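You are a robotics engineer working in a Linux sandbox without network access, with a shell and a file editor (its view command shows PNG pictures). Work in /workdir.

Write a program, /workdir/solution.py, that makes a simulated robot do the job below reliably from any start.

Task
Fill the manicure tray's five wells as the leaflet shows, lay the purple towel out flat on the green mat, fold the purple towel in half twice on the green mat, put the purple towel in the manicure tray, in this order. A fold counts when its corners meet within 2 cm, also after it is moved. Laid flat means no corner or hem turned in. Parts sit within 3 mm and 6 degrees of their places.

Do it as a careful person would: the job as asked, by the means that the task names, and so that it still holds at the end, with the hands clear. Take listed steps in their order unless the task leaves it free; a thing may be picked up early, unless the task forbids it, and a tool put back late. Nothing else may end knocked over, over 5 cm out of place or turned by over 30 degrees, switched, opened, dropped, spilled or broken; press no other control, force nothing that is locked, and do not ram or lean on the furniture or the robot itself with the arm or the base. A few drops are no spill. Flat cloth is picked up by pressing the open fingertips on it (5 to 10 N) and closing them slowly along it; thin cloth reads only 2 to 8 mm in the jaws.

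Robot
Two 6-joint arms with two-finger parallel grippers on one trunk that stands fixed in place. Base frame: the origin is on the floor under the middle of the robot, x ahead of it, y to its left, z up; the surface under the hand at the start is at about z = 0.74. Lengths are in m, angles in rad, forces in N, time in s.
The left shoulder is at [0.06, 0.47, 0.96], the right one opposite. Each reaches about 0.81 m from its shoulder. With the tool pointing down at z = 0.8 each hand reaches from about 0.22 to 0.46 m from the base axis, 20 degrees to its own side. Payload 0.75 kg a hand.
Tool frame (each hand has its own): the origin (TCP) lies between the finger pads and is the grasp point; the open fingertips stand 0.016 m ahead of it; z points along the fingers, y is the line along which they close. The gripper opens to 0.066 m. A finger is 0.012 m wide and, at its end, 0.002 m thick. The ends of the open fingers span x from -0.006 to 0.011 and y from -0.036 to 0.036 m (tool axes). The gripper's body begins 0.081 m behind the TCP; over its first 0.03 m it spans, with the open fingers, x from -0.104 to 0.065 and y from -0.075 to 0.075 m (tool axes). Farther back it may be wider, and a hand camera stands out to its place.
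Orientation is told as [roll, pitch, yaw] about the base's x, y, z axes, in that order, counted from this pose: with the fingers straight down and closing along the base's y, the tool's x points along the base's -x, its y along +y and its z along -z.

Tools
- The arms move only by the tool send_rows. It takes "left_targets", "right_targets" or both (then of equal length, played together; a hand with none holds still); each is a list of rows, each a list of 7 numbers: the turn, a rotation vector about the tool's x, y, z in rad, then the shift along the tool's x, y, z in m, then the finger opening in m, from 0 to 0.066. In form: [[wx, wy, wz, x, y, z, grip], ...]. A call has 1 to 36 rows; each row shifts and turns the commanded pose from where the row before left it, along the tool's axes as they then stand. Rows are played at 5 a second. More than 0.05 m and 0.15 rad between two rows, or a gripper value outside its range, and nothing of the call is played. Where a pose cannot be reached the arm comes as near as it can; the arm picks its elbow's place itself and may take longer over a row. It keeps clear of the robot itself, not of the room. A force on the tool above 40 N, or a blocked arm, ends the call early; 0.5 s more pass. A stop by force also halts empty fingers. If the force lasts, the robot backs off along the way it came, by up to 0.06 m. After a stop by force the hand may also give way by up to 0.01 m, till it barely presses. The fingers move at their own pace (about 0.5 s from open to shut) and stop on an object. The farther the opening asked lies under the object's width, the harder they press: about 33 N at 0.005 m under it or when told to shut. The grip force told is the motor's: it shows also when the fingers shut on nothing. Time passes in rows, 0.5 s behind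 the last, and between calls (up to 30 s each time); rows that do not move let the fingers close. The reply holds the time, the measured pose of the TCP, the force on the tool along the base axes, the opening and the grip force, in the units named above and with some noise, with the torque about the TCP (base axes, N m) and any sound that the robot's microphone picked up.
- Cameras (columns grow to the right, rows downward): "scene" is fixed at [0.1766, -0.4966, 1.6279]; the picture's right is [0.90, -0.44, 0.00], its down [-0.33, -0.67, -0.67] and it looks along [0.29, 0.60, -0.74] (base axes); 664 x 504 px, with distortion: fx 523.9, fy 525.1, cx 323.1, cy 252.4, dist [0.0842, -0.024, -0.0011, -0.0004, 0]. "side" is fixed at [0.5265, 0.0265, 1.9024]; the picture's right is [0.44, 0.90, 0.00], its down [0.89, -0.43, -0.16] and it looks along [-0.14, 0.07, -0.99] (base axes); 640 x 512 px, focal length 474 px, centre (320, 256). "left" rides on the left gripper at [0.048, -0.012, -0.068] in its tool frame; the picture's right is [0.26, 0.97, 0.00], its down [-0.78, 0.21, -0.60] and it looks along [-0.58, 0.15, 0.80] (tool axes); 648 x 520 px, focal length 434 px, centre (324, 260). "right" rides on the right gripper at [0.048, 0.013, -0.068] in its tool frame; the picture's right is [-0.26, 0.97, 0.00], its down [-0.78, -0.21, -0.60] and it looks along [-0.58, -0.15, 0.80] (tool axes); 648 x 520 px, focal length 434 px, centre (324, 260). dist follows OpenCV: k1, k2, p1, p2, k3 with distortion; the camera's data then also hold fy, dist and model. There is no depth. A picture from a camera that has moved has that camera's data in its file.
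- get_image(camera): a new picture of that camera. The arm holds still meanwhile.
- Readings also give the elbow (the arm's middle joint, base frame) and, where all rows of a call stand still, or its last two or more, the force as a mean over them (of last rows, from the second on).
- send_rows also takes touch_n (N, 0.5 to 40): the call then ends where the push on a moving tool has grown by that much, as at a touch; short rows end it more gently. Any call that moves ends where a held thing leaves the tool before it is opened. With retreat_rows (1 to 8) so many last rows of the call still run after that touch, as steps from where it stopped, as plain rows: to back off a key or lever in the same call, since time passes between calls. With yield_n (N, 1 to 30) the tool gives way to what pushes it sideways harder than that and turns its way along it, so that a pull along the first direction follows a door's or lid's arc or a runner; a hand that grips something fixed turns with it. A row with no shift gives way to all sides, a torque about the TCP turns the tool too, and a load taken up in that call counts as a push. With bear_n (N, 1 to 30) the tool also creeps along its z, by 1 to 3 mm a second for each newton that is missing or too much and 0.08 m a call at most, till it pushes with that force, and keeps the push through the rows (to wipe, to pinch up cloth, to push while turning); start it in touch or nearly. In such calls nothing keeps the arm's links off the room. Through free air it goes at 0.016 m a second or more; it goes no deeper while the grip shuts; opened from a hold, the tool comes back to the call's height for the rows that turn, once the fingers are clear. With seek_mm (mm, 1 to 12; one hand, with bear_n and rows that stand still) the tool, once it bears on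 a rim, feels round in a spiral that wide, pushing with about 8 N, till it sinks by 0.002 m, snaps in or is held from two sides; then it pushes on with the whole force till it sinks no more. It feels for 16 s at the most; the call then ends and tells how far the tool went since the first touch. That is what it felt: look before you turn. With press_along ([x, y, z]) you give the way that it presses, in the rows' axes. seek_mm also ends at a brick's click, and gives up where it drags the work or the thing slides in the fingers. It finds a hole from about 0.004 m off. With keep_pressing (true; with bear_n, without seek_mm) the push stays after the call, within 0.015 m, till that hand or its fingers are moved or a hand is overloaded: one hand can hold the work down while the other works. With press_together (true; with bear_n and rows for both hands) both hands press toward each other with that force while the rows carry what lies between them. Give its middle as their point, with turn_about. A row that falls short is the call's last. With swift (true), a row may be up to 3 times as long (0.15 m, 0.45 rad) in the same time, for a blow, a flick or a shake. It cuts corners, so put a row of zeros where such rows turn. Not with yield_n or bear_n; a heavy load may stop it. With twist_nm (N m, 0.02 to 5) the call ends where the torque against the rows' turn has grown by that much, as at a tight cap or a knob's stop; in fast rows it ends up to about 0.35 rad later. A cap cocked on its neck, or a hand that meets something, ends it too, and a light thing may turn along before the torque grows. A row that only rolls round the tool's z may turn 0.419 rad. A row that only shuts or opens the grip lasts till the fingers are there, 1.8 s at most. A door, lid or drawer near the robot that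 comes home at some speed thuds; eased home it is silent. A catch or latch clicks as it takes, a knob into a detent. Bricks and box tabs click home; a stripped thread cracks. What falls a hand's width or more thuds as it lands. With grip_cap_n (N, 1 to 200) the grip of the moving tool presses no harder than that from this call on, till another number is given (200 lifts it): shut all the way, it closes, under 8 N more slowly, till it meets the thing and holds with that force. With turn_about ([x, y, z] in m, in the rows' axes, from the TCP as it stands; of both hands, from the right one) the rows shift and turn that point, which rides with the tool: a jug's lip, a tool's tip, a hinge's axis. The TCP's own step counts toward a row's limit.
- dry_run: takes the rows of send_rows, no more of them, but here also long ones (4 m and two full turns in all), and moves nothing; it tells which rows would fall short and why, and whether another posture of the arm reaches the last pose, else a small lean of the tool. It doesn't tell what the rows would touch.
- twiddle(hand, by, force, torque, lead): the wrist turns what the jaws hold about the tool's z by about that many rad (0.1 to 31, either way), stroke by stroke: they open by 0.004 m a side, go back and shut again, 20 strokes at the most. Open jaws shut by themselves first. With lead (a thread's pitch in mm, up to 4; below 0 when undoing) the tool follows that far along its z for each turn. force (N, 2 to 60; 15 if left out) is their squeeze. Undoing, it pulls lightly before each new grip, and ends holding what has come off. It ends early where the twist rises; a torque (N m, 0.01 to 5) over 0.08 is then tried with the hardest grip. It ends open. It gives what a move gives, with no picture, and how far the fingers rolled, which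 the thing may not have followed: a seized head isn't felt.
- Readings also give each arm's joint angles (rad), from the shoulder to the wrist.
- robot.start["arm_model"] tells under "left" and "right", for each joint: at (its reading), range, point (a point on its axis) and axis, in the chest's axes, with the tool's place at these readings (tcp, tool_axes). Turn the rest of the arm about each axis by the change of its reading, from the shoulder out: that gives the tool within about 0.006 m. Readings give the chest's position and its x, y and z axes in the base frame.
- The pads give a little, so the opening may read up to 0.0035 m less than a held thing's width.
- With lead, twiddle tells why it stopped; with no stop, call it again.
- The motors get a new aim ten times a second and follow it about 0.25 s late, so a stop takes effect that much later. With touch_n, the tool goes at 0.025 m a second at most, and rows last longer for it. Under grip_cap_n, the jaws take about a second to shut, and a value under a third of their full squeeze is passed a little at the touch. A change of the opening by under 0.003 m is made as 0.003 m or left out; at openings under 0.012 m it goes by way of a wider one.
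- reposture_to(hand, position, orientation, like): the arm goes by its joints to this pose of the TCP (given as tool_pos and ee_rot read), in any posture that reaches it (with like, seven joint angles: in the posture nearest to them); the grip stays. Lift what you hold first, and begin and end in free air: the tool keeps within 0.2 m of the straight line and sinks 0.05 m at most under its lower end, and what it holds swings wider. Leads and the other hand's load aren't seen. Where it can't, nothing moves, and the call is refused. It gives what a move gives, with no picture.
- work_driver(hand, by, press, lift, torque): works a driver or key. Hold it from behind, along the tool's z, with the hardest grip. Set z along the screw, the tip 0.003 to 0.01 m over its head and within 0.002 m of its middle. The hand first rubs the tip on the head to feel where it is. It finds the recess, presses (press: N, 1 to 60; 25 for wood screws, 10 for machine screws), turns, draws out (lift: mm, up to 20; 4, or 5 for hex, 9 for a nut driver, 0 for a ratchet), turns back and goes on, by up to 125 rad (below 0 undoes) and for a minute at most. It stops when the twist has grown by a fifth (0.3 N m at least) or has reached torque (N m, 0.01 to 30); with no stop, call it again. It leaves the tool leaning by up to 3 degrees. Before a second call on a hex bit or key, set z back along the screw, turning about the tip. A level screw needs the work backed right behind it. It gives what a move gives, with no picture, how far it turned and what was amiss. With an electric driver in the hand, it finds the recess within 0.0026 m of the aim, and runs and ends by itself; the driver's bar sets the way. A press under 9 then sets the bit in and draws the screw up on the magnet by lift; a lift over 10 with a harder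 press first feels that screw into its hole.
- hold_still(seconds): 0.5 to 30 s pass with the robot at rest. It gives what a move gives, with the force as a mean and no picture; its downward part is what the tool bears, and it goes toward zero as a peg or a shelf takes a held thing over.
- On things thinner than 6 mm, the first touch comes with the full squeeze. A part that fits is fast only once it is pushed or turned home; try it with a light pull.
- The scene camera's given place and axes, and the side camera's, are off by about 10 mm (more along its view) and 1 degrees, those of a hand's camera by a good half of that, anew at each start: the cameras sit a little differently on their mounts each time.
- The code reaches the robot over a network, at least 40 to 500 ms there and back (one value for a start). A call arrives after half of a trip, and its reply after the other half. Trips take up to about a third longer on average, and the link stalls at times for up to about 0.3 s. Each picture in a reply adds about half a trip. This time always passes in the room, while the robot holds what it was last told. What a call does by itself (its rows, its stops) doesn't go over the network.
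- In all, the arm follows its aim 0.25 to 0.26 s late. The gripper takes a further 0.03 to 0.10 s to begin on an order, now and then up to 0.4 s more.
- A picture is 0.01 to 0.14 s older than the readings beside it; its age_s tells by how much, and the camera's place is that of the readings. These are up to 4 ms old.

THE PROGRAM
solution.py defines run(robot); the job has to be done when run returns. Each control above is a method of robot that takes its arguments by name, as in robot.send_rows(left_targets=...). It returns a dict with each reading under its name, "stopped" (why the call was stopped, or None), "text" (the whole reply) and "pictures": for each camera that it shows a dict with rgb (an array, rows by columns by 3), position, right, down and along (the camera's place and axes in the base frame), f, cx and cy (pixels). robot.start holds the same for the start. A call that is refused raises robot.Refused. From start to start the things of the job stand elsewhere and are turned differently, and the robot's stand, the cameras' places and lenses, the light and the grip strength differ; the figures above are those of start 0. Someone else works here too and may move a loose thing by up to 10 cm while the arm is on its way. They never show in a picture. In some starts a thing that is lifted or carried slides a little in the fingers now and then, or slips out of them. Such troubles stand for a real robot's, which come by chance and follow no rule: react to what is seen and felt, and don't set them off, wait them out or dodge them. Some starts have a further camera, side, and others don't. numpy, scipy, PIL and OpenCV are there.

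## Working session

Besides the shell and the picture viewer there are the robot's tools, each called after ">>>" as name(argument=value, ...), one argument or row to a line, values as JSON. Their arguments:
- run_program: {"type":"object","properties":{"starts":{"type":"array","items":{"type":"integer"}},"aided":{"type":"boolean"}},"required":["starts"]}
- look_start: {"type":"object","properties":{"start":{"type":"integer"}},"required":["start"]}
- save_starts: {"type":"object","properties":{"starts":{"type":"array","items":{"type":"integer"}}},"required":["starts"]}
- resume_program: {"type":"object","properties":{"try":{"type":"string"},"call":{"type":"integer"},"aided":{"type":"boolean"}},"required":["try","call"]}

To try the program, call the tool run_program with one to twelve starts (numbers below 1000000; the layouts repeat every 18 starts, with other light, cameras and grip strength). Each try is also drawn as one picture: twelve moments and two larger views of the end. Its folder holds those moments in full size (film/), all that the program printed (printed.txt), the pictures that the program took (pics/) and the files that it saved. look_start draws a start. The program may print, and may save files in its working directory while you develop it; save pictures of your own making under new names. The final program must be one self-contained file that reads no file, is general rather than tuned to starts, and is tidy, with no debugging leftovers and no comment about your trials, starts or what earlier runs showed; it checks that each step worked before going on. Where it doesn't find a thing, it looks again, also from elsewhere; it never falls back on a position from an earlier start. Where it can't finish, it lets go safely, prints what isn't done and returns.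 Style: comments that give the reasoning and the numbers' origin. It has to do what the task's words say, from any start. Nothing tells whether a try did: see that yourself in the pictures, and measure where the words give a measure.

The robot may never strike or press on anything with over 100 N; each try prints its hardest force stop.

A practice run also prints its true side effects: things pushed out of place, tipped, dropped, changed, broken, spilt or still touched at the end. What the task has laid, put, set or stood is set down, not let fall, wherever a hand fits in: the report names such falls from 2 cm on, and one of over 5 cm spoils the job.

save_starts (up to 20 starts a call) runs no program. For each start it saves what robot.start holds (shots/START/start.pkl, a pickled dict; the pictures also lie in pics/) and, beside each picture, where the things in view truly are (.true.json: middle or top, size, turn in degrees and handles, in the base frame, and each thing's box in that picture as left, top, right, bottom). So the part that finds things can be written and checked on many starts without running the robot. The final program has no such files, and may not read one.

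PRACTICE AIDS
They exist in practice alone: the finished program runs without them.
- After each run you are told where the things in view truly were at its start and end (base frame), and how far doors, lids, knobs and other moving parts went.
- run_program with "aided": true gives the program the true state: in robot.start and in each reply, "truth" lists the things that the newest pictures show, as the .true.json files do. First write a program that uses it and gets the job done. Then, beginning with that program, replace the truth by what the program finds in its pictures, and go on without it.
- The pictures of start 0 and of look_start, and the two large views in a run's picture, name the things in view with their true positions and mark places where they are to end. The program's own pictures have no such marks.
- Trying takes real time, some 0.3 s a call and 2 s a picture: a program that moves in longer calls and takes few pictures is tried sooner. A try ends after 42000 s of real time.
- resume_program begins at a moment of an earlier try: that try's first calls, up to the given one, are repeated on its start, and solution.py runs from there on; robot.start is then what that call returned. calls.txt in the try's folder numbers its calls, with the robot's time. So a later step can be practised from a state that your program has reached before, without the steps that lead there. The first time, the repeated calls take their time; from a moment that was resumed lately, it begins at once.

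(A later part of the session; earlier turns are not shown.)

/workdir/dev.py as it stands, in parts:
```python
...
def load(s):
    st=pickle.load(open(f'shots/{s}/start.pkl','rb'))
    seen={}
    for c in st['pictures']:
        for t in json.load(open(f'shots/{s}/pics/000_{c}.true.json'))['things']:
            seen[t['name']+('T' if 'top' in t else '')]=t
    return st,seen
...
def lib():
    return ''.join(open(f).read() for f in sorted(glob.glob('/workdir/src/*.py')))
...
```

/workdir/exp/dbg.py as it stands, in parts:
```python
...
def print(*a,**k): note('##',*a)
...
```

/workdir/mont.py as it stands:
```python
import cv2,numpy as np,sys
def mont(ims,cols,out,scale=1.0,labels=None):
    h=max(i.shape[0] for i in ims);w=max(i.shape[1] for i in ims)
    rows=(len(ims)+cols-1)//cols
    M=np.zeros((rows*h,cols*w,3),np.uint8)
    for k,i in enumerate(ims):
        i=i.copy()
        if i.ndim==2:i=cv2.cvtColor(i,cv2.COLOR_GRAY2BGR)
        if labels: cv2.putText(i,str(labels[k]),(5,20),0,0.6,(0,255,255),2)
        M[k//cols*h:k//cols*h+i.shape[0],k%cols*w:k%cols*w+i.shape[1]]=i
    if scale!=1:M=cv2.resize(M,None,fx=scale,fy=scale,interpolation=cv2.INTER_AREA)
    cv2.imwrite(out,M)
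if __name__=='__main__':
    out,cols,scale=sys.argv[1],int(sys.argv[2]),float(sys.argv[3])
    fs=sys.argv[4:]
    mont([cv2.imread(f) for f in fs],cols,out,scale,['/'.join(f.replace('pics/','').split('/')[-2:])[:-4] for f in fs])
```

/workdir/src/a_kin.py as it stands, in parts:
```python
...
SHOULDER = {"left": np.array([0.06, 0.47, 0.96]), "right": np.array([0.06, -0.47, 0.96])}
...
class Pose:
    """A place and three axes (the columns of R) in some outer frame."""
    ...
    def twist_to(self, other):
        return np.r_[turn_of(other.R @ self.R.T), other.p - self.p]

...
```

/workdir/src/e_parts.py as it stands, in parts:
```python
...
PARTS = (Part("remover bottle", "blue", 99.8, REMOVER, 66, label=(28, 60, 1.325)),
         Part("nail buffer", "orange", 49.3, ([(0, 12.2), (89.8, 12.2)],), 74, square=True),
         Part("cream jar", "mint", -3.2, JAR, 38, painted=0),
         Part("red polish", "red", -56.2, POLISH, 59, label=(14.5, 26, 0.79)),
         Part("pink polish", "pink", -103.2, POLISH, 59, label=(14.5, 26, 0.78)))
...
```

```bash
cd /workdir && cat src/g_filling.py
```

```text
# ======================================================================================
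# Step 1: filling the wells
# ======================================================================================

# The grasps that are weighed: from which side of the part the hand comes, and how far it leans
# from the part's axis. The strong leans reach far wells and stand a fallen part up again; those
# beyond 1 rad only serve to move one as it lies.
BEARINGS = np.arange(24) * np.pi / 12
LEANS = np.array([0.0, 0.2, 0.4, 0.55, 0.7, 0.82, -0.2, -0.4, -0.55, -0.7, -0.82, -0.97, -1.25, -1.57, 1.57, 1.9, 2.2])
PAD = np.array([FINGER_MIDDLE, 0.0, 0.008])   # the point of the tool that goes on the part's axis
APPROACH = 0.065                              # the last stretch to a grasp runs along the fingers
SET_DOWN = 0.004                              # a command this much too deep presses with 2 to 3 N
PART_GRIP = 22                                # N; firm, and yet kind to thin plastic and foam
# Where to aim, try after try, in mm outward from the arm and to its left. A part that misses its
# well is pushed outward by the yielding arm, so the first try is a little on the near side.
AIMS = np.array([(-0.5, 0), (-2, 0), (1, 0), (-0.7, 1.5), (-0.7, -1.5), (-3.3, 0), (-0.5, 0)]) / 1000
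SURE = 0.5                                    # credit above which a fit is believed; empty ground gets under 0.4


def grasp_on(part, bearing, lean):
    """A tool pose in the part's frame."""
    R = tool_axes(bearing, lean, bearing)
    return Pose(UP * (part.grip_z - PAD[2]) - R @ PAD, R)


def fit_held(views, part, tool, holds, looseness):
    """Fit a part in the jaws. It is taken to sit as in the first of the holds, unless another pose fits clearly better."""
    def fit(held, swung, slide, swing):
        x, y, z = tool.R.T
        pivot = tool.R @ (held.p - PAD)
        guess = (tool @ held).nudged(np.r_[swung * y, np.cross(swung * y, pivot)])
        # It slides and swings in the plane of the jaws, and little otherwise.
        modes = [np.r_[0, 0, 0, shift] for shift in (slide * x, 0.001 * y, slide * z)]
        modes += [swing * np.r_[axis, np.cross(axis, pivot)] for axis in (0.4 * x, y, 0.4 * z)]
        if not part.square:   # a turn about its own axis does not show
            modes = [mode - np.r_[guess.R[:, 2] * (mode[:3] @ guess.R[:, 2]), 0, 0, 0] for mode in modes]
        return fit_part(views, part, [guess], modes)

    pose, credit = fit(holds[0], 0.0, 0.0015 * looseness, 0.02 * looseness)
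    others = [fit(holds[0], 0.0, 0.004, 0.08)]
    if max(credit, others[0][1]) < 0.75:   # a true fit mostly gets more
        others += [fit(held, swung, 0.003, 0.1) for held in holds for swung in (0, -0.2, 0.2, -0.4, 0.4)]
    merits = [other_credit - credit - 0.04 - 6 * norm(other.p - pose.p) for other, other_credit in others]
    return others[np.argmax(merits)] if max(merits) > 0 else (pose, credit)


class Filling:
    """Brings the five parts into their wells, by way of the mat where one grasp will not do."""

    def __init__(self, bench):
        self.bench, self.rig = bench, bench.rig
        self.label_known = set()

    def well(self, part):
        return self.bench.tray @ part.well

    def run(self):
        self.find_parts(self.bench.survey(), PARTS)
        waiting = list(PARTS)
        while waiting:
            part = self.next_of(waiting)
            self.seat(part)
            waiting.remove(part)
        self.check()

    def check(self):
        """Look at all the wells until none needs mending, for a hand at work may nudge a neighbour."""
        for _ in range(4):
            if not sum(self.seat(part) for part in PARTS):
                return
        raise Failure("the parts do not stay in their wells")

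    def next_of(self, waiting):
        """The next part in the leaflet's order, unless it would bar the hand's way to another one's well."""
        places, ease = self.bench.places, {}
        for part in waiting:
            self.bench.places = {**places, part: self.well(part)}
            ease[part] = min([max(self.ratings(side, other, self.well(other)).max() for side in SHOULDER)
                              for other in waiting if other is not part], default=np.inf)
            self.bench.places = places
            if ease[part] > 0.5:
                break
        return max(ease, key=ease.get)

    def seat(self, part):
        """Move a part, in as many goes as it takes, until it is seen in its well. Returns how many it took."""
        for goes in range(16):
            try:
                if self.bench.loads:   # still in the hand after a setback: set it down for a new grip
                    self.put(next(iter(self.bench.loads)), part, direct=False)
                if self.seated(part, self.locate(part)):
                    return goes
                self.put(self.pick(part), part)
            except Setback as setback:
                print(f"{part.name}: {setback}")
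                self.recover()
        raise Failure(f"the {part.name} could not be put in its well")

    def seated(self, part, pose):
        # A part that is down in its well is held within 1 mm by it; one on the brim stands 14 mm
        # higher or leans. The bounds lie in between, with room for the error of the fit.
        off = self.well(part).inv() @ pose
        askew = part in self.label_known and abs(heading(off.R[:, 0])) > 0.08   # 6 degrees less the error of reading
        return norm(off.p[:2]) < 0.004 and off.p[2] < 0.006 and off.R[2, 2] > np.cos(0.1) and not askew

    def recover(self):
        for side in SHOULDER:
            if side in self.bench.loads and not self.holds(side):
                part, held = self.bench.loads.pop(side)
                self.bench.places[part] = Pose(self.bench.ground((self.rig.tool(side) @ held).p), np.eye(3))
                self.label_known.discard(part)
            if side in self.bench.loads:
                self.bench.loads[side] = (self.bench.loads[side][0], self.possible_holds(side)[0])
            rise = 0.025 if side in self.bench.loads else max(0.0, TRAVEL_Z - self.rig.aim[side].p[2])
            self.rig.move(side, self.rig.aim[side].shifted(UP * rise), 0.02)
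            if side in self.rig.adrift:
                self.rig.refresh_command(side)
            if side not in self.bench.loads:
                self.rig.set_jaws({side: [OPEN]})

    def put_down(self):
        """Set whatever is still in a hand down on the mat, just as it hangs."""
        for side, (part, held) in list(self.bench.loads.items()):
            aim, spot = self.rig.aim[side], self.bench.mat.outer([-0.12, -0.18 * MIRROR[side], MAT_Z - TABLE_Z])
            tool = Pose(spot, turn_z(heading(outward(side, spot)) - heading(outward(side, aim.p))) @ aim.R)
            tool = tool.shifted(UP * (MAT_Z - (tool @ held).outer(part.skin)[:, 2].min()))
            self.bench.travel({side: tool.shifted(UP * 0.04)})
            self.rig.move(side, tool, 0.004)
            self.release(side, tool @ held)

    def holds(self, side):
        return self.rig.width(side) > 0.006

    def possible_holds(self, side):
        """The held part's poses in the tool's frame, slid down ever farther, that agree with the jaws' opening."""
        part, held = self.bench.loads[side]
        tips = np.arange(min(held.inner(PAD)[2], part.height) + PAD[2] - TIP, part.height, 0.006)
        misfit = np.abs(part.width_at(tips) - self.rig.width(side))
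        return [held.ahead(tips[0] - tip) for tip in tips[misfit < misfit.min() + 0.005]]

    # ---- finding ----

    def find_parts(self, views, parts):
        self.bench.find_heap(views)
        spots = self.bench.ground(Grid(*WORK_AREA, 0.005).xy.reshape(-1, 2))
        local = self.bench.mat.inner(spots)
        spots = spots[(local[:, 0] > TABLE_FRONT - 0.02) & (local[:, 1] < WALL_Y) & (local[:, 1] > OTHER_KIT[1][1])]
        for part in parts:
            well = self.well(part)
            pose, credit = fit_part(best_views(views, well.outer(part.middle), 4), part, [well], loose_modes(0.001))
            if credit < 0.7:
                pose, credit = max((pose, credit), search_part(views, part, spots), key=lambda fit: fit[1])
            self.bench.places.pop(part, None)
            self.label_known.discard(part)
            if credit > 0.35:
                self.bench.places[part] = pose

    def nearer_arm(self, point):
        return min(SHOULDER, key=lambda side: norm(point - SHOULDER[side]))

    def close_view(self, point, offsets, distance=0.2):
        """A picture of a point from near by, turned from the arm's own direction by one of the offsets."""
        side = self.nearer_arm(point)
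        for farther in (0.0, 0.04, 0.09, 0.16):
            for offset in offsets:
                tool = self.bench.viewpoint(side, point, heading(outward(side, point)) + offset, distance + farther,
                                            lean=0.35 * np.cos(offset))
                if tool:
                    self.make_way(side, tool)
                    self.bench.travel({side: tool}, self.bench.low_height(side, tool), rest=1)
                    return [self.rig.look(side)]
        return []

    def make_way(self, side, tool):
        other = OTHER[side]
        if self.bench.apart(side, tool) < 0.15 or MIRROR[other] * self.rig.aim[other].p[1] > -0.2:
            self.bench.travel({other: self.bench.hub(other)})

    def locate(self, part):
        """The part's pose from close up. If it is not where it was, the whole bench is searched."""
        for search in range(3):
            if search or part not in self.bench.places:
                self.find_parts(self.bench.sweep(), PARTS if search < 2 else [part])
            guess = self.bench.places.get(part)
            if guess is None:
                continue
            middle = guess.outer(UP * part.height / 2)
            views = self.close_view(middle, (0.8, 0.4, 0.0)) + self.close_view(middle, (-0.8, -0.4, 1.4))
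            if not self.bench.register(views) and not search:
                continue
            pose, credit = fit_resting(views, part, guess, 0.003)
            cocked = [pose.nudged(np.r_[0.3 * axis, 0, 0.004 * left_of(axis), 0.006]) for axis in circle(6)]
            tilted, tilted_credit = fit_part(views, part, [pose] + cocked * int(credit < 0.75), loose_modes(0.003, 0.1, 0.15))
            if tilted_credit > credit + 0.15 and tilted.R[2, 2] < np.cos(0.08):
                pose, credit = tilted, tilted_credit
            if credit > SURE:
                if part.label and upright(pose):
                    pose = self.turn_to_label(views, part, pose)
                self.bench.places[part] = pose
                return pose
        raise Setback("it is nowhere to be seen")

    def turn_to_label(self, views, part, pose):
        """The pose with its x axis on the label; looks from more sides until an edge of that shows."""
        middle = pose.outer(UP * part.height / 2)
        angle, doubt = read_label(views, part, pose)
        for offsets in ((2.3, 2.0, 1.7), (-2.3, -2.0, -1.7)):
            if doubt < 0.06:
                break
            views = views + self.close_view(middle, offsets)
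            angle, doubt = read_label(views, part, pose)
        if doubt < 0.06 or part not in self.label_known:
            pose = Pose(pose.p, pose.R @ turn_z(angle))
        if doubt < 0.06:
            self.label_known.add(part)
        return pose

    # ---- planning ----

    def rate(self, side, part, pose, grasp):
        """How good a grasp is with the part at a pose; minus infinity if it cannot be had."""
        tool = pose @ grasp
        before = tool.ahead(-APPROACH)
        if abs(tool.R[2, 1]) > 0.2 or tool.R[2, 2] > -0.5:   # jaws must close level, and come from above
            return -np.inf
        if not all(reachable(side, stop, 0.02) for stop in (tool, before, tool.shifted(UP * 0.08))):
            return -np.inf
        if not self.bench.allows(side, tool):
            return -np.inf
        stops = (tool, tool.ahead(-0.02), tool.shifted(UP * 0.025), before)
        body = self.bench.gap(np.vstack([arm_points(side, stop) for stop in stops[::3]]), [part])
        jaws = self.bench.gap(np.vstack([stop.outer(jaw_points(part.grip_width + 0.01)) for stop in stops]),
                              [part, "tray"], ground=False)
        squeeze = max(0.004 - body, 0.001 - jaws, 0.0)   # the shapes are drawn a few millimetres too large
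        if squeeze > 0.005:
            return -np.inf
        q = joints_for(side, tool)
        lean = np.arccos(-tool.R[2, 2].clip(-1, 1))
        return (min(body / 0.02, 1) + 1.5 * min(jaws / 0.012, 1) - 0.6 * lean ** 2 - 0.03 * q[5] ** 2 - 0.1 * q[3] ** 2
                + 0.3 * reachable(side, tool, 0.045) - 3 * max(0.4 - q[4], 0.0) - 400 * squeeze)

    def ratings(self, side, part, pose):
        """`rate` for all bearings (rows) and leans (columns)."""
        table = np.full((len(BEARINGS), len(LEANS)), -np.inf)
        if norm(pose.p - SHOULDER[side]) < 0.8:
            for i in range(0, len(BEARINGS), len(BEARINGS) // 4 if part.square else 1):
                table[i] = [self.rate(side, part, pose, grasp_on(part, BEARINGS[i], lean)) for lean in LEANS]
        return table

    def stages(self, part):
        """Free spots on the mat, where both arms reach, for setting a part down in between."""
        mat = self.bench.mat
        spots = [at_height(xy, MAT_Z) for xy in Grid((0.34, -0.04), (0.52, 0.21), 0.04).xy.reshape(-1, 2)]
        spots = [spot for spot in spots if np.all(np.abs(mat.inner(spot))[:2] < LANDMARKS["mat"][:2] / 2 - 0.035)]
        spots.sort(key=lambda spot: norm(spot[:2] - [0.38, 0.1])
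                   - 4 * min(0.07, self.bench.gap(spot + 0.03 * at_height(circle(8), 1), [part], ground=False)))
        return [Pose(spot, np.eye(3)) for spot in spots[:1] + spots[2:8:5]]

    def plan(self, part, now, direct=True):
        """Given each arm's ratings of the grasps as things are: (side, index of the grasp, where to put it)."""
        def best_move(tables, pose, there, spins):
            """The best (worth, side, index, goal) with the part turned at `pose` by one of the spins."""
            moves = [(-np.inf,)]
            for side in tables:
                for spin in spins:
                    total = tables[side] + np.roll(there[side], -spin, axis=0)
                    moves.append((total.max(), side, np.unravel_index(total.argmax(), total.shape),
                                  Pose(pose.p, pose.R @ turn_z(BEARINGS[spin]))))
            return max(moves, key=lambda move: move[0])

        count = len(BEARINGS)
        well = self.well(part)
        at_well = {side: self.ratings(side, part, well) for side in SHOULDER}
        easiest = max(table.max() for table in at_well.values())
        if easiest == -np.inf:
            raise Failure(f"no hand gets to the well of the {part.name}")
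        alike = range(0, count, count if part.label else count // 4 if part.square else 1)
        best = best_move(now, well, at_well, alike if direct else ())
        for stage in self.stages(part):
            if best[0] > max(table.max() for table in now.values()) + easiest - 1.0:
                break
            at_stage = {side: self.ratings(side, part, stage) for side in SHOULDER}
            for spin in range(count):
                first = best_move(now, stage, at_stage, [spin])
                onward = best_move({side: np.roll(at_stage[side], -spin, axis=0) for side in SHOULDER},
                                   well, at_well, alike)[0]
                # A stage adds two ratings of 2.8 at best, and the handling counts against it. One
                # from which the well is not to be had yet is still better than none.
                best = max(best, (first[0] + max(onward, -10) - 6.3, *first[1:]), key=lambda move: move[0])
        if best[0] < -50:   # it lies so that it cannot be stood up, and has to be laid another way round first
            for stage in self.stages(part)[:2]:
                at_stage = {side: self.ratings(side, part, stage) for side in SHOULDER}
                for posture in lying_postures(part)[::2]:
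                    there = {side: self.ratings(side, part, stage @ posture) for side in SHOULDER}
                    first = best_move(now, stage @ posture, there, range(count))
                    onward = best_move(there, stage, at_stage, range(count))[0]
                    best = max(best, (first[0] + onward, *first[1:]), key=lambda move: move[0])
        if best[0] == -np.inf:
            raise Setback("no way to take hold of it was found")
        return best[1:]

    def opening_at(self, part, tool):
        """The widest opening that leaves the fingers clear of the neighbours."""
        for opening in np.linspace(OPEN, part.grip_width + 0.008, 7):
            jaws = np.vstack([tool.ahead(-back).outer(jaw_points(opening)) for back in (0, 0.015, 0.03)])
            if self.bench.gap(jaws, [part, "tray"], ground=False) > min(0.008, (opening - part.grip_width) / 2):
                break
        return opening

    # ---- handling ----

    def pick(self, part):
        bench, rig = self.bench, self.rig
        pose = bench.places[part]
        side, (i, j), _ = self.plan(part, {side: self.ratings(side, part, pose) for side in SHOULDER})
        tool = pose @ grasp_on(part, BEARINGS[i], LEANS[j])
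        start = tool.ahead(-APPROACH - max(0.0, part.height - part.grip_z - 0.01)).shifted(UP * 0.015)
        self.make_way(side, tool)
        bench.travel({side: start}, bench.low_height(side, start))
        # Someone may have moved the part meanwhile, so look before and after going down round it.
        rig.creep({side: start.blend(tool, 0.3)}, [1.0])
        self.expect(side, part, pose)
        rig.set_jaws({side: [self.opening_at(part, tool)]})
        rig.creep({side: tool}, [0.45, 0.8, 1.0])
        self.expect(side, part, pose)
        rig.set_jaws({side: [0.0]}, grip_cap_n=PART_GRIP)
        # The jaws centre the part between them and square it up.
        held = rig.tool(side).inv() @ bench.places.pop(part)
        bench.loads[side] = (part, held.shifted([0, -held.outer(UP * part.grip_z)[1], 0]))
        if not self.holds(side):
            raise Setback("the jaws closed on nothing")
        rig.trim[side][5] = max(rig.trim[side][5], 0.0) + 0.008   # friction now works the other way
        rig.move(side, tool.shifted(UP * 0.03), 0.015)
        return side

    def expect(self, side, part, pose):
        seen, support = fit_outline([self.rig.look(side)], part, pose, loose_modes(0.002, 0.03))
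        if support < 0.45 or norm(seen.p - pose.p) > 0.006:
            raise Setback("it is no longer where it was")

    def watch_post(self, side, tool, point):
        """Where the other hand sees a held part from, as nearly across the holding hand's view as it can."""
        other = OTHER[side]
        bearing = heading(outward(other, point))
        for distance in np.arange(0.24, 0.8, 0.04):
            post = self.bench.viewpoint(other, point, bearing, distance, lean=0.4, other=tool)
            if post:
                return post
        return self.bench.hub(other, bearing)

    def measure_hold(self, side, looseness=1.0):
        """See with both hand cameras how the part sits in the jaws. Returns its pose."""
        if not self.holds(side):
            raise Setback("it slipped out of the fingers")
        part, holds = self.bench.loads[side][0], self.possible_holds(side)
        views = [self.rig.look(camera) for camera in SHOULDER]
        if not self.bench.register(views) and norm(self.rig.aim[side].p - self.bench.tray.p) < 0.25:
            self.rig.move(side, self.rig.aim[side].shifted(UP * 0.03))
            self.find_parts(self.bench.sweep(), [other for other in PARTS if other is not part])
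            raise Setback("the tray is no longer where it was")
        tool = self.rig.tool(side)
        pose, credit = fit_held(views, part, tool, holds, looseness)
        if credit > 0.4:
            self.bench.loads[side] = (part, tool.inv() @ pose)
        return tool @ self.bench.loads[side][1]

    def put(self, side, part, direct=True):
        """Carry the held part to its well, or to a stage on the way, and set it down there."""
        bench = self.bench
        held = bench.loads[side][1]
        likeness = np.array([[np.trace(grasp_on(part, bearing, lean).R @ held.R) for lean in LEANS]
                             for bearing in BEARINGS])
        goal = self.plan(part, {side: 1000 * (likeness - likeness.max())}, direct)[2]
        in_tray = bench.tray.inv() @ goal
        in_well = norm(in_tray.p - part.well.p) < 1e-3
        start = self.holding_at(side, goal, 0.09)
        self.make_way(side, start)
        bench.travel({side: start}, bench.low_height(side, start), step=0.025)
        bench.travel({OTHER[side]: self.watch_post(side, self.holding_at(side, goal, 0.035), goal.p + UP * 0.05)})
        if in_well:
            pose = self.insert(side, in_tray)
        else:
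            self.rig.creep({side: self.holding_at(side, goal, 0.03)}, [0.6, 1.0])
            self.measure_hold(side)
            self.rig.creep({side: self.holding_at(side, goal, 0.012)}, [1.0])
            self.rig.move(side, self.holding_at(side, goal, -SET_DOWN), 0.004, rest=1)
            pose = self.rig.tool(side) @ bench.loads[side][1]
        self.release(side, Pose(at_height(pose.p, goal.p[2]), turn_z(heading(pose.R[:, 0])) if upright(goal) else pose.R))

    def holding_at(self, side, goal, height):
        """The tool pose that has the held part this high above a goal."""
        return goal.shifted(UP * height) @ self.bench.loads[side][1].inv()

    def insert(self, side, in_tray):
        """Lower the held part into its well; where it hangs on the brim, rise and aim a little aside."""
        rig = self.rig

        def above(height):
            goal = self.bench.tray @ in_tray
            aside = turn_z(heading(outward(side, goal.p))) @ at_height(aim, 0.0)
            tool = self.holding_at(side, goal.shifted(aside), 0.0)
            if not attainable(side, rig.cal.reading_for(side, tool)) or self.bench.gap(arm_points(side, tool)) < -0.004:
                raise Setback("it has shifted in the fingers")
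            return tool.shifted(UP * height)

        for aim in AIMS:
            rig.move(side, above(0.085), 0.015)
            # Stages are long and the last trim is gentle, since a joint that turns back lags anew.
            rig.creep({side: above(0.05)}, [0.55, 1.0])
            self.measure_hold(side)
            rig.move(side, above(0.032), 0.015)
            rig.retrim(side, 0.6)
            self.measure_hold(side, 0.4)
            rig.move(side, above(0.006), 0.004, rest=1)
            if rig.miss(side)[5] < -0.003:   # a few small circles and twists work it off the chamfer
                ring = [above(0.005).nudged(0.003 * np.array([0, 0, 20 * x * y, x, y, 0])) for x, y in circle(12)]
                rig.follow({side: ring + [above(0.005)]}, 0.002, rest=1)
            rig.move(side, above(-SET_DOWN), 0.004, rest=1)
            if rig.miss(side)[5] > -SET_DOWN - 0.007:
                pose = self.measure_hold(side)
                if norm(self.bench.tray.inner(pose.p) - in_tray.p) < 0.008 and upright(pose):
                    return pose
        raise Setback("it did not go down into its well")

    def release(self, side, pose):
        part, _ = self.bench.loads.pop(side)
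        self.bench.places[part] = pose
        tool = self.rig.aim[side]
        self.rig.set_jaws({side: [part.grip_width + 0.004, self.opening_at(part, tool)]})
        self.rig.trim[side][5] += 0.008
        self.rig.move(side, tool.ahead(-APPROACH - max(0.0, part.height - part.grip_z - 0.01)), 0.012)
        self.rig.move(side, self.rig.aim[side].shifted(UP * 0.03), grips={side: OPEN})
```

```bash
cd /workdir && cat src/c_calib.py
```

```text
# ======================================================================================
# Calibration: where the hands and the cameras truly are
# ======================================================================================

# The mat and the tray serve as calibration targets. Sizes measured in pictures; the tray's
# x axis points to its row of wells.
LANDMARKS = {"mat": np.array([0.369, 0.469, 0.0022]), "tray": np.array([0.275, 0.255, 0.0217])}

# Cross sections of a finger in mm (z, x from, x to, y from, y to; y counts outward from the
# jaw's face), fitted to the fingers' outline in the hand cameras.
FINGER = np.array([[16, -1.8, 8.2, 0.1, 1.7], [-24, -14.1, 16.8, 3.2, 18.1], [-33, -18, 27, 4, 23],
                   [-45, -24, 31, 5, 25], [-55, -24, 29, 5, 26], [-81, -22, 22, 5, 26]]) / 1000
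FINGER_MIDDLE = 0.003   # the fingertips' middle lies this far along the tool's x

# One standard deviation of each thing that may be wrong with an arm's readings. Together they
# give the few millimetres and 2 to 6 degrees that the data sheet names.
ARM_SPREAD = np.r_[0.015, 0.008, 0.01, 0.05, 0.03, 0.06,      # joint zeros, rad
                   1e-4, 0.0007, 0.002, 0.006, 0.01, 0.02,    # sag, rad per N m
                   [0.004] * 6,                               # gear ratios
                   [0.008] * 3, [0.002] * 3,                  # turn and place of the hand on the wrist
                   [0.005] * 3]                               # place of the shoulder
FIXED_CAMERA_SPREAD = np.r_[[0.02] * 3, [0.015] * 3]
PLAY_SPREAD = np.r_[[0.0015] * 3, [0.0004] * 3]               # what no model foresees, per picture
UNKNOWN_PLACE = np.array([0.05, 0.05, 0.2])
EDGE_NOISE = 2.0    # pixels; generous, because neighbouring edge points err together


def finger_corners(sections, width, sign):
    return np.array([[x, sign * (y + width / 2), z] for z, x0, x1, y0, y1 in sections
                     for x in (x0, x1) for y in (y0, y1)])


def fit_camera_mount(views, told_mount):
    """The camera's pose in the tool frame, from the outline of the open fingers."""
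    # Across pictures the background averages out, while the black fingers stay put.
    bright = np.mean([view.value for view in views], axis=0)
    dark = bright < 0.55 * np.median(bright[:100])
    points, normals = (np.vstack(part) for part in zip(*[outlines(b)[0] for b in blobs(dark, 3000)[:2]]))
    steps = np.arange(-4.0, 4.01, 0.5)
    profile = sample(bright, points[:, None] + steps[:, None] * normals[:, None])
    rise = profile[:, -1:] - profile[:, :1]
    inside = np.clip((profile[:, -1:] - profile) / (np.abs(rise) + 1e-6), 0, 1)
    points = points + normals * (steps[0] - 0.25 + 0.5 * inside.sum(1))[:, None]
    points = points[views[0].shows(points, 6) & (rise[:, 0] > 0.1) & (points[:, 1] < 400)][::2]
    wedge = [FINGER[0], FINGER[0] + 1.3 * (FINGER[1] - FINGER[0])]   # the straight part that shows

    def gaps(twist):
        return np.min([hull_gap(points, views[0].project(finger_corners(wedge, OPEN, sign), told_mount.nudged(twist)))
                       for sign in (-1, 1)], axis=0) / EDGE_NOISE

    twist, _ = robust_fit(gaps, np.zeros(6), [0.006] * 3 + [0.007] * 3, [40, 30, 20, 10, 5, 3, 2, 1, 1, 0.7])
    return told_mount.nudged(twist)


def gravity_torques(points, axes, tool):
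    """Rough weight torque on each joint; the masses need only be in proportion."""
    masses = ((1, 0.8, (points[1] + points[2]) / 2), (2, 0.7, (points[2] + points[3]) / 2),
              (4, 0.3, tool.outer([0, 0, -0.16])), (5, 0.5, tool.outer([-0.015, 0, -0.1])))
    torques = np.zeros(6)
    for last, mass, centre in masses:
        arms = centre - points
        torques[:last + 1] += 9.81 * mass * (axes[:, 1] * arms[:, 0] - axes[:, 0] * arms[:, 1])[:last + 1]
    return torques


def outline_gap(rays, eye, landmark):
    """Angle by which a camera's rays pass outside a landmark; `eye` is its pose in that one's frame."""
    size = LANDMARKS[landmark]
    return box_gap(rays @ eye.R.T, eye.p, size * [-0.5, -0.5, 0], size * [0.5, 0.5, 1])


class Calibration:
    """A running least-squares estimate of the arms' errors, the fixed cameras and the landmarks."""

    def __init__(self, start):
        spreads = {name: ARM_SPREAD if name in SHOULDER else FIXED_CAMERA_SPREAD for name in start["pictures"]}
        spreads.update({name: UNKNOWN_PLACE for name in LANDMARKS})
        ends = np.cumsum([len(spread) for spread in spreads.values()])
        self.slot = {name: slice(end - len(spreads[name]), end) for name, end in zip(spreads, ends)}
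        self.x = np.zeros(ends[-1])
        self.cov = np.diag(np.concatenate(list(spreads.values())) ** 2)
        self.told_mount = {side: read_pose(start, side).inv() @ View(side, start["pictures"][side]).told
                           for side in SHOULDER}
        self.mount = dict(self.told_mount)

    def frame(self, landmark, x=None):
        place = (self.x if x is None else x)[self.slot[landmark]]
        return Pose(at_height(place, TABLE_Z), turn_z(place[2]))

    def put(self, landmark, place):
        """Start a landmark afresh from a rough (x, y, yaw)."""
        self.x[self.slot[landmark]] = place
        self.loosen(landmark, UNKNOWN_PLACE)

    def loosen(self, name, spread):
        self.cov[self.slot[name], self.slot[name]] += np.diag(np.square(spread))

    def true_tool(self, side, read, joints, x=None):
        """Where the tool is, given where it is read."""
        e = (self.x if x is None else x)[self.slot[side]]
        points, axes, plain = joint_frames(side, joints)
        bent = joints + e[:6] + e[6:12] * gravity_torques(points, axes, plain) + e[12:18] * joints
        tool = joint_frames(side, bent)[2] @ plain.inv() @ read @ Pose(e[21:24], turn(e[18:21]))
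        return tool.shifted(e[24:27])

    def reading_for(self, side, tool):
        """The inverse of true_tool."""
        read = tool
        for _ in range(3):
            read = read @ self.true_tool(side, read, joints_for(side, read)).inv() @ tool
        return read

    def camera_pose(self, view, x=None):
        name = view.camera
        if name not in SHOULDER:
            return view.told.nudged((self.x if x is None else x)[self.slot[name]])
        return self.true_tool(name, view.told @ self.told_mount[name].inv(), view.joints, x) @ self.mount[name]

    def _slopes(self, view):
        """The camera's twist for a unit change of each unknown."""
        slopes = np.zeros((len(self.x), 6))
        if view.camera not in SHOULDER:
            slopes[self.slot[view.camera]] = np.eye(6)
            return slopes
        points, axes, tool = joint_frames(view.camera, view.joints)
        by_joint = np.c_[axes, np.cross(axes, view.pose.p - points)]
        still = np.zeros((3, 3))
        slopes[self.slot[view.camera]] = np.vstack([
            by_joint, by_joint * gravity_torques(points, axes, tool)[:, None], by_joint * view.joints[:, None],
            np.c_[tool.R.T, np.cross(tool.R.T, view.pose.p - tool.p)], np.c_[still, tool.R.T], np.c_[still, np.eye(3)]])
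        return slopes

    def gaps(self, view, landmark, pose=None, x=None):
        """Pixels by which a view's edge points miss a landmark's outline."""
        eye = self.frame(landmark, x).inv() @ (pose or view.pose)
        return view.f * outline_gap(view.marks[landmark], eye, landmark)

    def adjust(self, views, scales, learn=True):
        """Fit all unknowns to the views' landmark edges; `scales` as in robust_fit.

        Each view also gets a little play of its own, which is eliminated before each solve.
        With `learn` the result becomes the prior for later views.
        """
        x, prior = self.x.copy(), np.linalg.inv(self.cov)
        play = np.zeros((len(views), 6))
        for scale in scales:
            normal, pull, own = prior.copy(), prior @ (self.x - x), []
            for view, twist in zip(views, play):
                view.pose = self.camera_pose(view, x).nudged(twist)
                slopes = self._slopes(view)
                own_normal, own_pull, link = np.diag(PLAY_SPREAD ** -2), -twist / PLAY_SPREAD ** 2, 0 * slopes
                for landmark in view.marks:
                    gaps = self.gaps(view, landmark, x=x)
                    rates = np.array([self.gaps(view, landmark, view.pose.nudged(step), x) - gaps
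                                      for step in np.eye(6) * 1e-5]) / 1e-5
                    weighted = rates / (EDGE_NOISE * (1 + (gaps / scale) ** 2)) ** 2
                    square, miss = weighted @ rates.T, weighted @ gaps
                    both = slopes.copy()   # moving the landmark is the same as moving the camera back
                    both[self.slot[landmark]] = -np.array([
                        [0, 0, 0, 1, 0, 0], [0, 0, 0, 0, 1, 0],
                        [*UP, *np.cross(UP, view.pose.p - self.frame(landmark, x).p)]])
                    normal += both @ square @ both.T
                    pull -= both @ miss
                    own_normal, own_pull, link = own_normal + square, own_pull - miss, link + both @ square
                own_cov = np.linalg.inv(own_normal)
                normal -= link @ own_cov @ link.T
                pull -= link @ own_cov @ own_pull
                own.append((own_cov, own_pull, link))
            step = np.linalg.solve(normal, pull)
            x += step
            play += [own_cov @ (own_pull - link.T @ step) for own_cov, own_pull, link in own]
        for view, twist in zip(views, play):
            view.pose = self.camera_pose(view, x).nudged(twist)
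        if learn:
            self.x, self.cov = x, np.linalg.inv(normal)
        return x


def read_pose(reply, side):
    return Pose(reply[side + "_tool_pos"], Rotation.from_euler("xyz", reply[side + "_ee_rot"]).as_matrix() @ DOWN_POSE)


def read_joints(reply, side):
    return np.delete(reply[side + "_joint angles"], 2)   # the third of the seven is a dummy


def bare_table(view):
    return (view.sat < 0.19) & (view.value > 0.25)


def mark_landmark(view, landmark, frame, slack, clutter=False):
    """Note in the view the rays along the outline of a landmark that lies within `slack` of `frame`.

    `clutter` masks the things whose own outlines must not be taken for it.
    """
    size = LANDMARKS[landmark]
    mask = np.zeros(view.shape, bool)
    for patch in blobs(view.paint("green" if landmark == "mat" else "wood") & ~view.hidden, 200):
        spots = frame.inner(view.on_level(np.argwhere(patch)[::15, ::-1], TABLE_Z + size[2] / 2))
        if np.mean(np.all(np.abs(spots[:, :2]) < size[:2] / 2 + slack, axis=1)) > 0.6:
            mask |= patch
    ground = bare_table(view) if landmark == "mat" else bare_table(view) | view.paint("green")
    points = view.edge_points(mask, ground & np.logical_not(clutter))
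    view.marks.pop(landmark, None)
    if len(points) >= 20:
        view.marks[landmark] = view.rays(points)


def tray_votes(view, frame, clutter):
    """For pixels 4 to 20 mm inside and outside the tray's expected outline, whether they bear it out."""
    pixels = np.argwhere(~(view.hidden | clutter)[::5, ::5]) * 5
    rows, columns = pixels.T
    spots = view.on_level(pixels[:, ::-1], TABLE_Z)
    gaps = outline_gap(view.rays(pixels[:, ::-1]), frame.inv() @ view.pose, "tray") * norm(spots - view.pose.p)
    wood, ground = view.paint("wood")[rows, columns], (bare_table(view) | view.paint("green"))[rows, columns]
    telling = (np.abs(np.abs(gaps) - 0.012) < 0.008) & (wood | ground) & (norm(spots - frame.p) < 0.3)
    return (wood == (gaps < 0))[telling]


class Grid:
    """A map of part of the table, seen from above; rows run along x, columns along y."""

    def __init__(self, low, high, cell):
        self.low, self.cell = np.asarray(low, float)[:2], cell
        self.xy = np.stack(np.meshgrid(np.arange(low[0], high[0], cell), np.arange(low[1], high[1], cell),
                                       indexing="ij"), axis=-1)
        self.shape = self.xy.shape[:2]

    def cells(self, xy):
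        """(column, row) of points, as `sample` and OpenCV take them."""
        return ((np.asarray(xy)[..., :2] - self.low) / self.cell)[..., ::-1]

    def points(self, cells):
        return np.asarray(cells)[..., ::-1] * self.cell + self.low


WORK_AREA = ((0.12, -0.75), (0.92, 0.9))   # all of the table that either arm can reach


def search_landmark(views, landmark):
    """Rough (x, y, yaw) of the mat or the tray anywhere in the work area, or None."""
    size, grid = LANDMARKS[landmark], Grid(*WORK_AREA, 0.005)
    votes, seen = np.zeros(grid.shape), np.zeros(grid.shape)
    for view in views:
        pixels = view.project(at_height(grid.xy, TABLE_Z + size[2] * 0.7))
        vote = view.paint("green" if landmark == "mat" else "wood").astype(float) - bare_table(view)
        vote = sample(vote, pixels) * view.shows(pixels)
        votes, seen = votes + vote, seen + np.abs(vote)
    votes = (votes / np.maximum(seen, 1)).astype(np.float32)
    offsets = Grid((-0.35, -0.35), (0.3525, 0.3525), grid.cell).xy
    best = (0.45, None)   # a clear view of the real thing scores near 1
    for yaw in np.radians(np.arange(-90, 90, 3)):
        beyond = (np.abs(offsets @ turn_z(yaw)[:2, :2]) - size[:2] / 2).max(axis=-1)
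        inside, rim = beyond < 0, (beyond >= 0) & (beyond < 0.025)
        score = cv2.filter2D(votes, -1, (0.7 * inside / inside.sum() - 0.3 * rim / rim.sum()).astype(np.float32),
                             borderType=cv2.BORDER_CONSTANT)
        if score.max() > best[0]:
            best = (score.max(), np.r_[grid.xy.reshape(-1, 2)[score.argmax()], yaw])
    return best[1]
```

```bash
cd /workdir && cat dev.py show.py | cut -c1-240; python3 show.py 2 1 100_71 0 1 66 70
```

```text
import json,pickle,cv2,numpy as np
from mont import mont
def load(s):
    st=pickle.load(open(f'shots/{s}/start.pkl','rb'))
    seen={}
    for c in st['pictures']:
        for t in json.load(open(f'shots/{s}/pics/000_{c}.true.json'))['things']:
            seen[t['name']+('T' if 'top' in t else '')]=t
    return st,seen
def loadpic(path):
    p=json.load(open(path[:-4]+'.json')); p={k:(np.array(v) if isinstance(v,list) else v) for k,v in p.items()}
    p['rgb']=cv2.imread(path)[:,:,::-1].copy(); return p
def proj(p,P):
    R=np.array([p['right'],p['down'],p['along']]); X=(np.array(P)-p['position'])@R.T
    x=X[:,:2]/X[:,2:]
    if 'dist' in p:
        k1,k2,p1,p2,k3=p['dist']; r2=(x**2).sum(1,keepdims=True)
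        x=x*(1+k1*r2+k2*r2**2)
    return x*[p['f'],p.get('fy',p['f'])]+[p['cx'],p['cy']],X[:,2]
def rect(c,size,yaw,z,n=40):
    a=np.radians(yaw);R=np.array([[np.cos(a),-np.sin(a)],[np.sin(a),np.cos(a)]])
    C=np.array([[1,1],[1,-1],[-1,-1],[-1,1],[1,1]])*np.array(size[:2])/2@R.T+c[:2]
    P=np.vstack([np.linspace(C[i],C[i+1],n) for i in range(4)])
    return np.c_[P,np.full(len(P),z)]
import glob,os
def lib():
    return ''.join(open(f).read() for f in sorted(glob.glob('/workdir/src/*.py')))
def views_of(run,G):
    L=pickle.load(open(f'/workdir/runs/{run}/log.pkl','rb'))
    class A:
        log=L
        def __len__(s):return len(L)
        def __getitem__(s,i):
            e=L[i];p=dict(e['pic']);p['rgb']=cv2.imdecode(p['rgb'],1)
            v=G['View'](e['cam'],p,e['gains']);v.pose=G['Pose'](*e['pose']);v.hidden=np.unpackbits(e['hidden'])[:v.shape[0]*v.shape[1]].reshape(v.shape)>0
            v.joints=e["joints"];x=e["x"][e["slot"]["tray"]];v.tray=G["Pose"]([x[0],x[1],.74],G["turn_z"](x[2]));v.e=e;v.bgr=p['rgb'][:,:,::-1].copy();v.idx=i;return v
    return A()
def dots(im,P,c=(0,0,255),r=1):
    for q in np.reshape(P,(-1,2)): cv2.circle(im,tuple(np.clip(np.round(q),-1e4,1e4).astype(int).tolist()),r,c,-1)
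    return im
"""show.py run cols scale idx... : logged views with overlays"""
import sys,os
from dev import *
G={};exec(lib(),G);globals().update({k:v for k,v in G.items() if k[:2]!='__'})
def draw(v):
    e=v.e;im=v.bgr.copy()
    fr={k:Pose(at_height(e['x'][e['slot'][k]],.74),turn_z(e['x'][e['slot'][k]][2])) for k in LANDMARKS}
    if os.environ.get('T'):
        mark_landmark(v,'tray',fr['tray'],.12)
        if 'tray' in v.marks: dots(im,v.project(v.pose.outer(v.marks['tray'])),(0,0,255),1)
        P=np.vstack([fr['tray'].outer(rect(np.zeros(3),LANDMARKS['tray'],0,.022,60))]+[fr['tray'].outer(at_height(p.well.p[:2]+(circle(4)*1.414 if p.square else circle(24))*(p.radius+.002),.022)) for p in PARTS])
        dots(im,v.project(P),(255,255,0),1)
    if 'fit' in e:
        p=PARTS[e['fit'][0]];P=Pose(*e['fit'][1:3]);dots(im,v.project(P.outer(rim(v,p,P)[0])),(0,255,255),1)
    for pts,col in e.get('pts',[]): dots(im,v.project(np.array(pts)),col,3 if len(pts)<10 else 1)
    if os.environ.get('C') and 'purple towel' in e['truth']:
        for k,q in enumerate(v.project(np.array(e['truth']['purple towel']['own_corners']))):
            dots(im,q,(0,255,0),2);cv2.putText(im,str(k),tuple(np.clip(q+4,-99,999).astype(int).tolist()),0,.6,(0,255,0),2)
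    return im
if __name__=='__main__':
    if os.path.exists('v/m.png'): os.remove('v/m.png')
    ims=[];lab=[]
    for a in sys.argv[3:]:
        if '_' in a: V=views_of(a.replace('_','_start'),G);r=a;continue
        for i in (range(*map(int,a.split(':'))) if ':' in a else [int(a)]):
            ims.append(draw(V[i]));lab.append(f'{r} {i} {V.log[i]["cam"]}')
    mont(ims,int(sys.argv[1]),'v/m.png',float(sys.argv[2]),lab)
```

View /workdir/v/m.png

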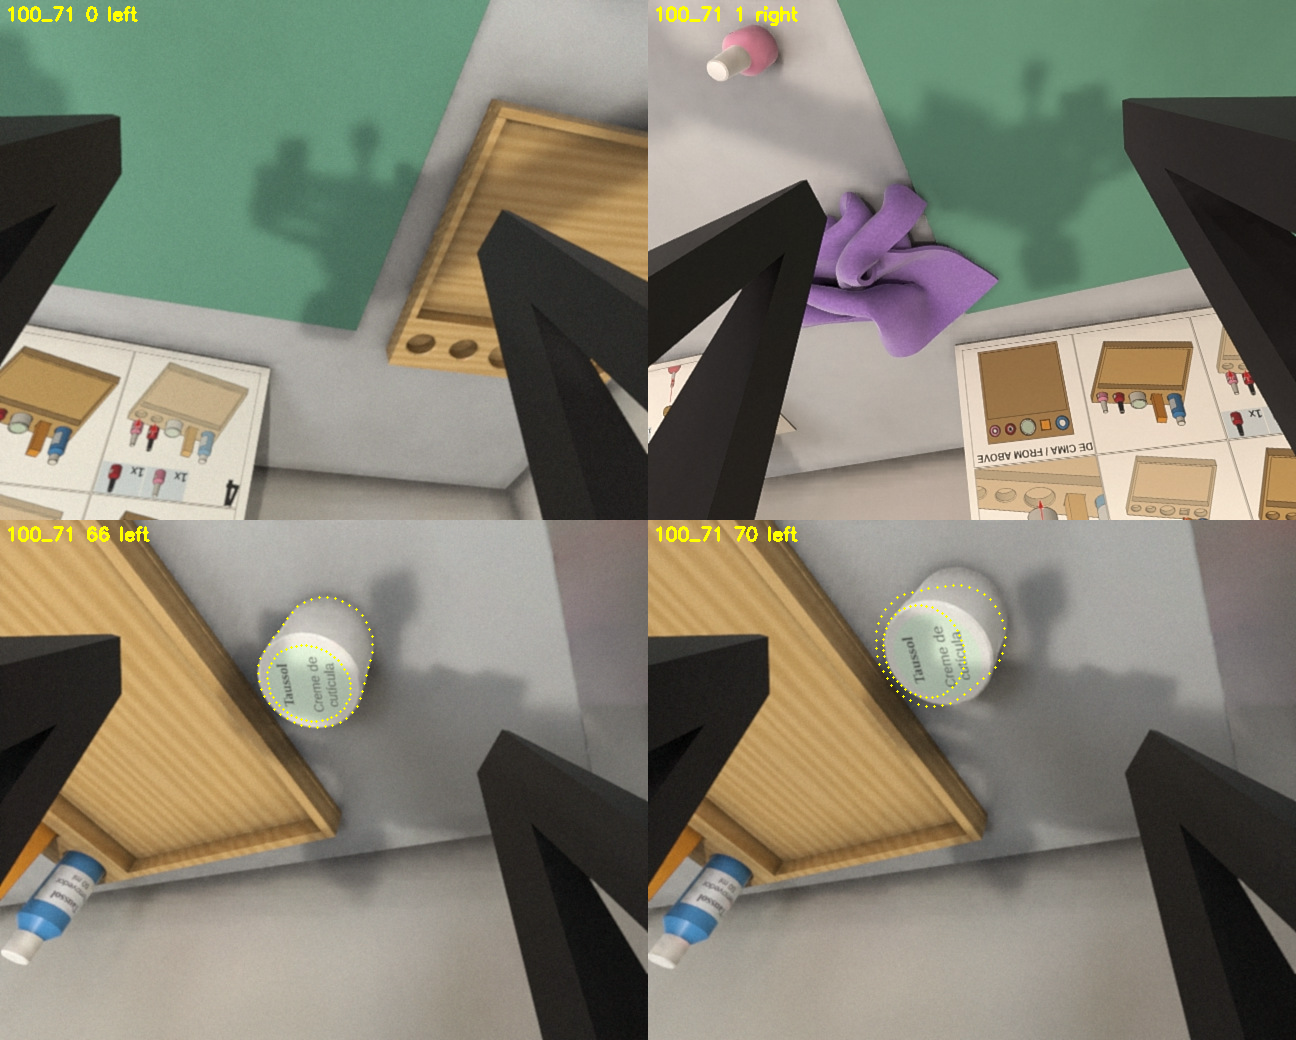

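```bash
cd /workdir && python3 - <<'E'
from dev import *
exec(lib())
np.set_printoptions(precision=1,suppress=True,linewidth=200)
def _dec(o):
    return Pose(o[1],o[2]) if o[0]=='P' else PARTS[o[1]] if o[0]=='Q' else {_dec(k):_dec(v) for k,v in o[1]} if o[0]=='D' else o[1]
for r in sorted(glob.glob('runs/100_*')):
    d=_dec(pickle.load(open(sorted(glob.glob(r+'/ckpt_*'))[0],'rb'))['cal'])
    print(r,*[d['told_mount'][k].twist_to(d['mount'][k])*1000 for k in SHOULDER])
E
```

```text
runs/100_start68 [ 2.9 -9.1 -9.8 -4.3  0.3 -1.1] [ 1.4 -7.2 -0.7 -2.6 -0.7 -0.9]
runs/100_start69 [ 5.2  3.6  8.2 -0.5 -2.  -7.6] [-10.   -5.7   4.8  -0.2   0.5  -8.1]
runs/100_start70 [-0.9  1.1 -1.4 -6.2  3.5  3.1] [-6.2 -3.6 10.2 -3.5 -6.4  4. ]
runs/100_start71 [-1.2  0.5  0.6 -4.3  4.2 -1.6] [ 3.8 -7.9 -4.4 -8.1 -0.7 -0.9]
runs/100_start72 [11.6 -0.3 -5.   0.2 -1.4 -4.6] [-4.9  1.7  1.6  2.1  2.  -0.5]
runs/100_start73 [0. 0. 0. 0. 0. 0.] [-1.3  2.7  0.9 -0.9 -0.3 -0.3]
runs/100_start74 [ 8.8 -1.5 -8.4  1.6  0.  -6. ] [-6.6  2.   1.5  5.   5.2  1.4]
runs/100_start76 [ 0.9  0.2  0.4  0.9 -4.3  1. ] [-4.1 -2.5  1.8  4.1 -4.1  1.2]
runs/100_start78 [ 8.7 -9.3 -7.   0.6  3.6 -0.9] [-3.3 -2.1  1.1  4.1  0.2 -0. ]
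runs/100_start79 [-3.1 -7.   1.  -4.  -0.7 -1. ] [-4.5  0.7  2.  -0.4  2.6 -0. ]
runs/100_start81 [  8.1  -6.7 -14.6  -1.9  -1.8  -2.2] [ -4.4   0.9  -0.7   5.9   5.  -13.3]
runs/100_start85 [  4.3 -16.1  -1.1   0.2   4.   -0.3] [-5.4 -1.5  8.3  0.4 -5.1 -3.8]
```

```bash
cd /workdir && grep -n "fit_camera_mount" -B22 -A22 src/f_bench.py; ls runs/*/log.pkl | wc -l
```

```text
198-    def survey(self):
199-        """Calibrate by showing both hand cameras the landmarks from many sides. Returns the views."""
200-        self.find_landmarks_roughly()
201-        half = LANDMARKS["mat"] / 2
202-        middle, tray = self.mat.p, self.tray.p
203-        near_left, far_left, near_right, far_right = (self.mat.outer(half * [x, y, 0]) for y in (1, -1) for x in (-1, 1))
204-        # (target, yaw, distance, lean): the yaws and leans vary so that each wrist joint's error shows.
205-        tour = {"left": [(tray, 1.1, 0.36, 0), (tray, 0.1, 0.40, 0), (tray, 0.0, 0.36, 0.5), (far_left, -0.6, 0.36, 0.3),
206-                         (middle, -1.2, 0.50, 0.2), (tray, -1.3, 0.34, 0.2), (near_left, -2.3, 0.32, 0),
207-                         (near_left, -0.6, 0.33, 0), (near_left, 1.2, 0.36, 0)],
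208-                "right": [(middle, 1.2, 0.48, 0.2), (far_right, 0.6, 0.36, 0.3), (near_right, 2.3, 0.30, 0),
209-                          (far_right, 2.0, 0.36, 0.3), (near_right, 0.9, 0.42, 0.4), (near_right, 0.3, 0.32, 0),
210-                          (far_right, -0.7, 0.36, 0.3), (near_right, -1.0, 0.34, 0), (near_right, 1.5, 0.38, 0)]}
211-        views = []
212-        for stop in range(len(tour["left"])):
213-            goals = {side: self.viewpoint(side, *tour[side][stop]) or self.hub(side) for side in SHOULDER}
214-            self.travel(goals, rest=1)
215-            views += [self.rig.look(side) for side in SHOULDER]
216-            if stop in (2, 5):
217-                views += self.fixed_views()
218-        for side in SHOULDER:
219-            own = [view for view in views if view.camera == side]
220:            self.cal.mount[side] = fit_camera_mount(own, self.cal.told_mount[side])
221-            for view in own:
222-                view.hidden[:] = False
223-                self.rig.hide_fingers(view, OPEN)
224-        for view in views:
225-            self.mark(view, 0.08, ["mat"])
226-        self.cal.adjust(views, [80, 60, 40, 25, 15, 8, 5, 3], learn=False)
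227-        self.find_tray(views)
228-        for view in views:
229-            self.mark(view, 0.05)
230-        self.cal.adjust(views, [80, 60, 40, 25, 15, 8, 5, 3, 2, 1.5, 1.5])
231-        return views
232-
233-    def find_tray(self, views):
234-        place = search_landmark(views, "tray")
235-        if place is None:
236-            raise Setback("the tray is nowhere to be seen")
237-        self.cal.put("tray", turn_wells_forward(views, place))
238-
239-    def tray_in_place(self, views):
240-        votes = [tray_votes(view, self.tray, self.clutter(view)) for view in views]
241-        return sum(np.sum(~vote) for vote in votes) < 30 + 0.08 * sum(map(len, votes))
242-
125
```

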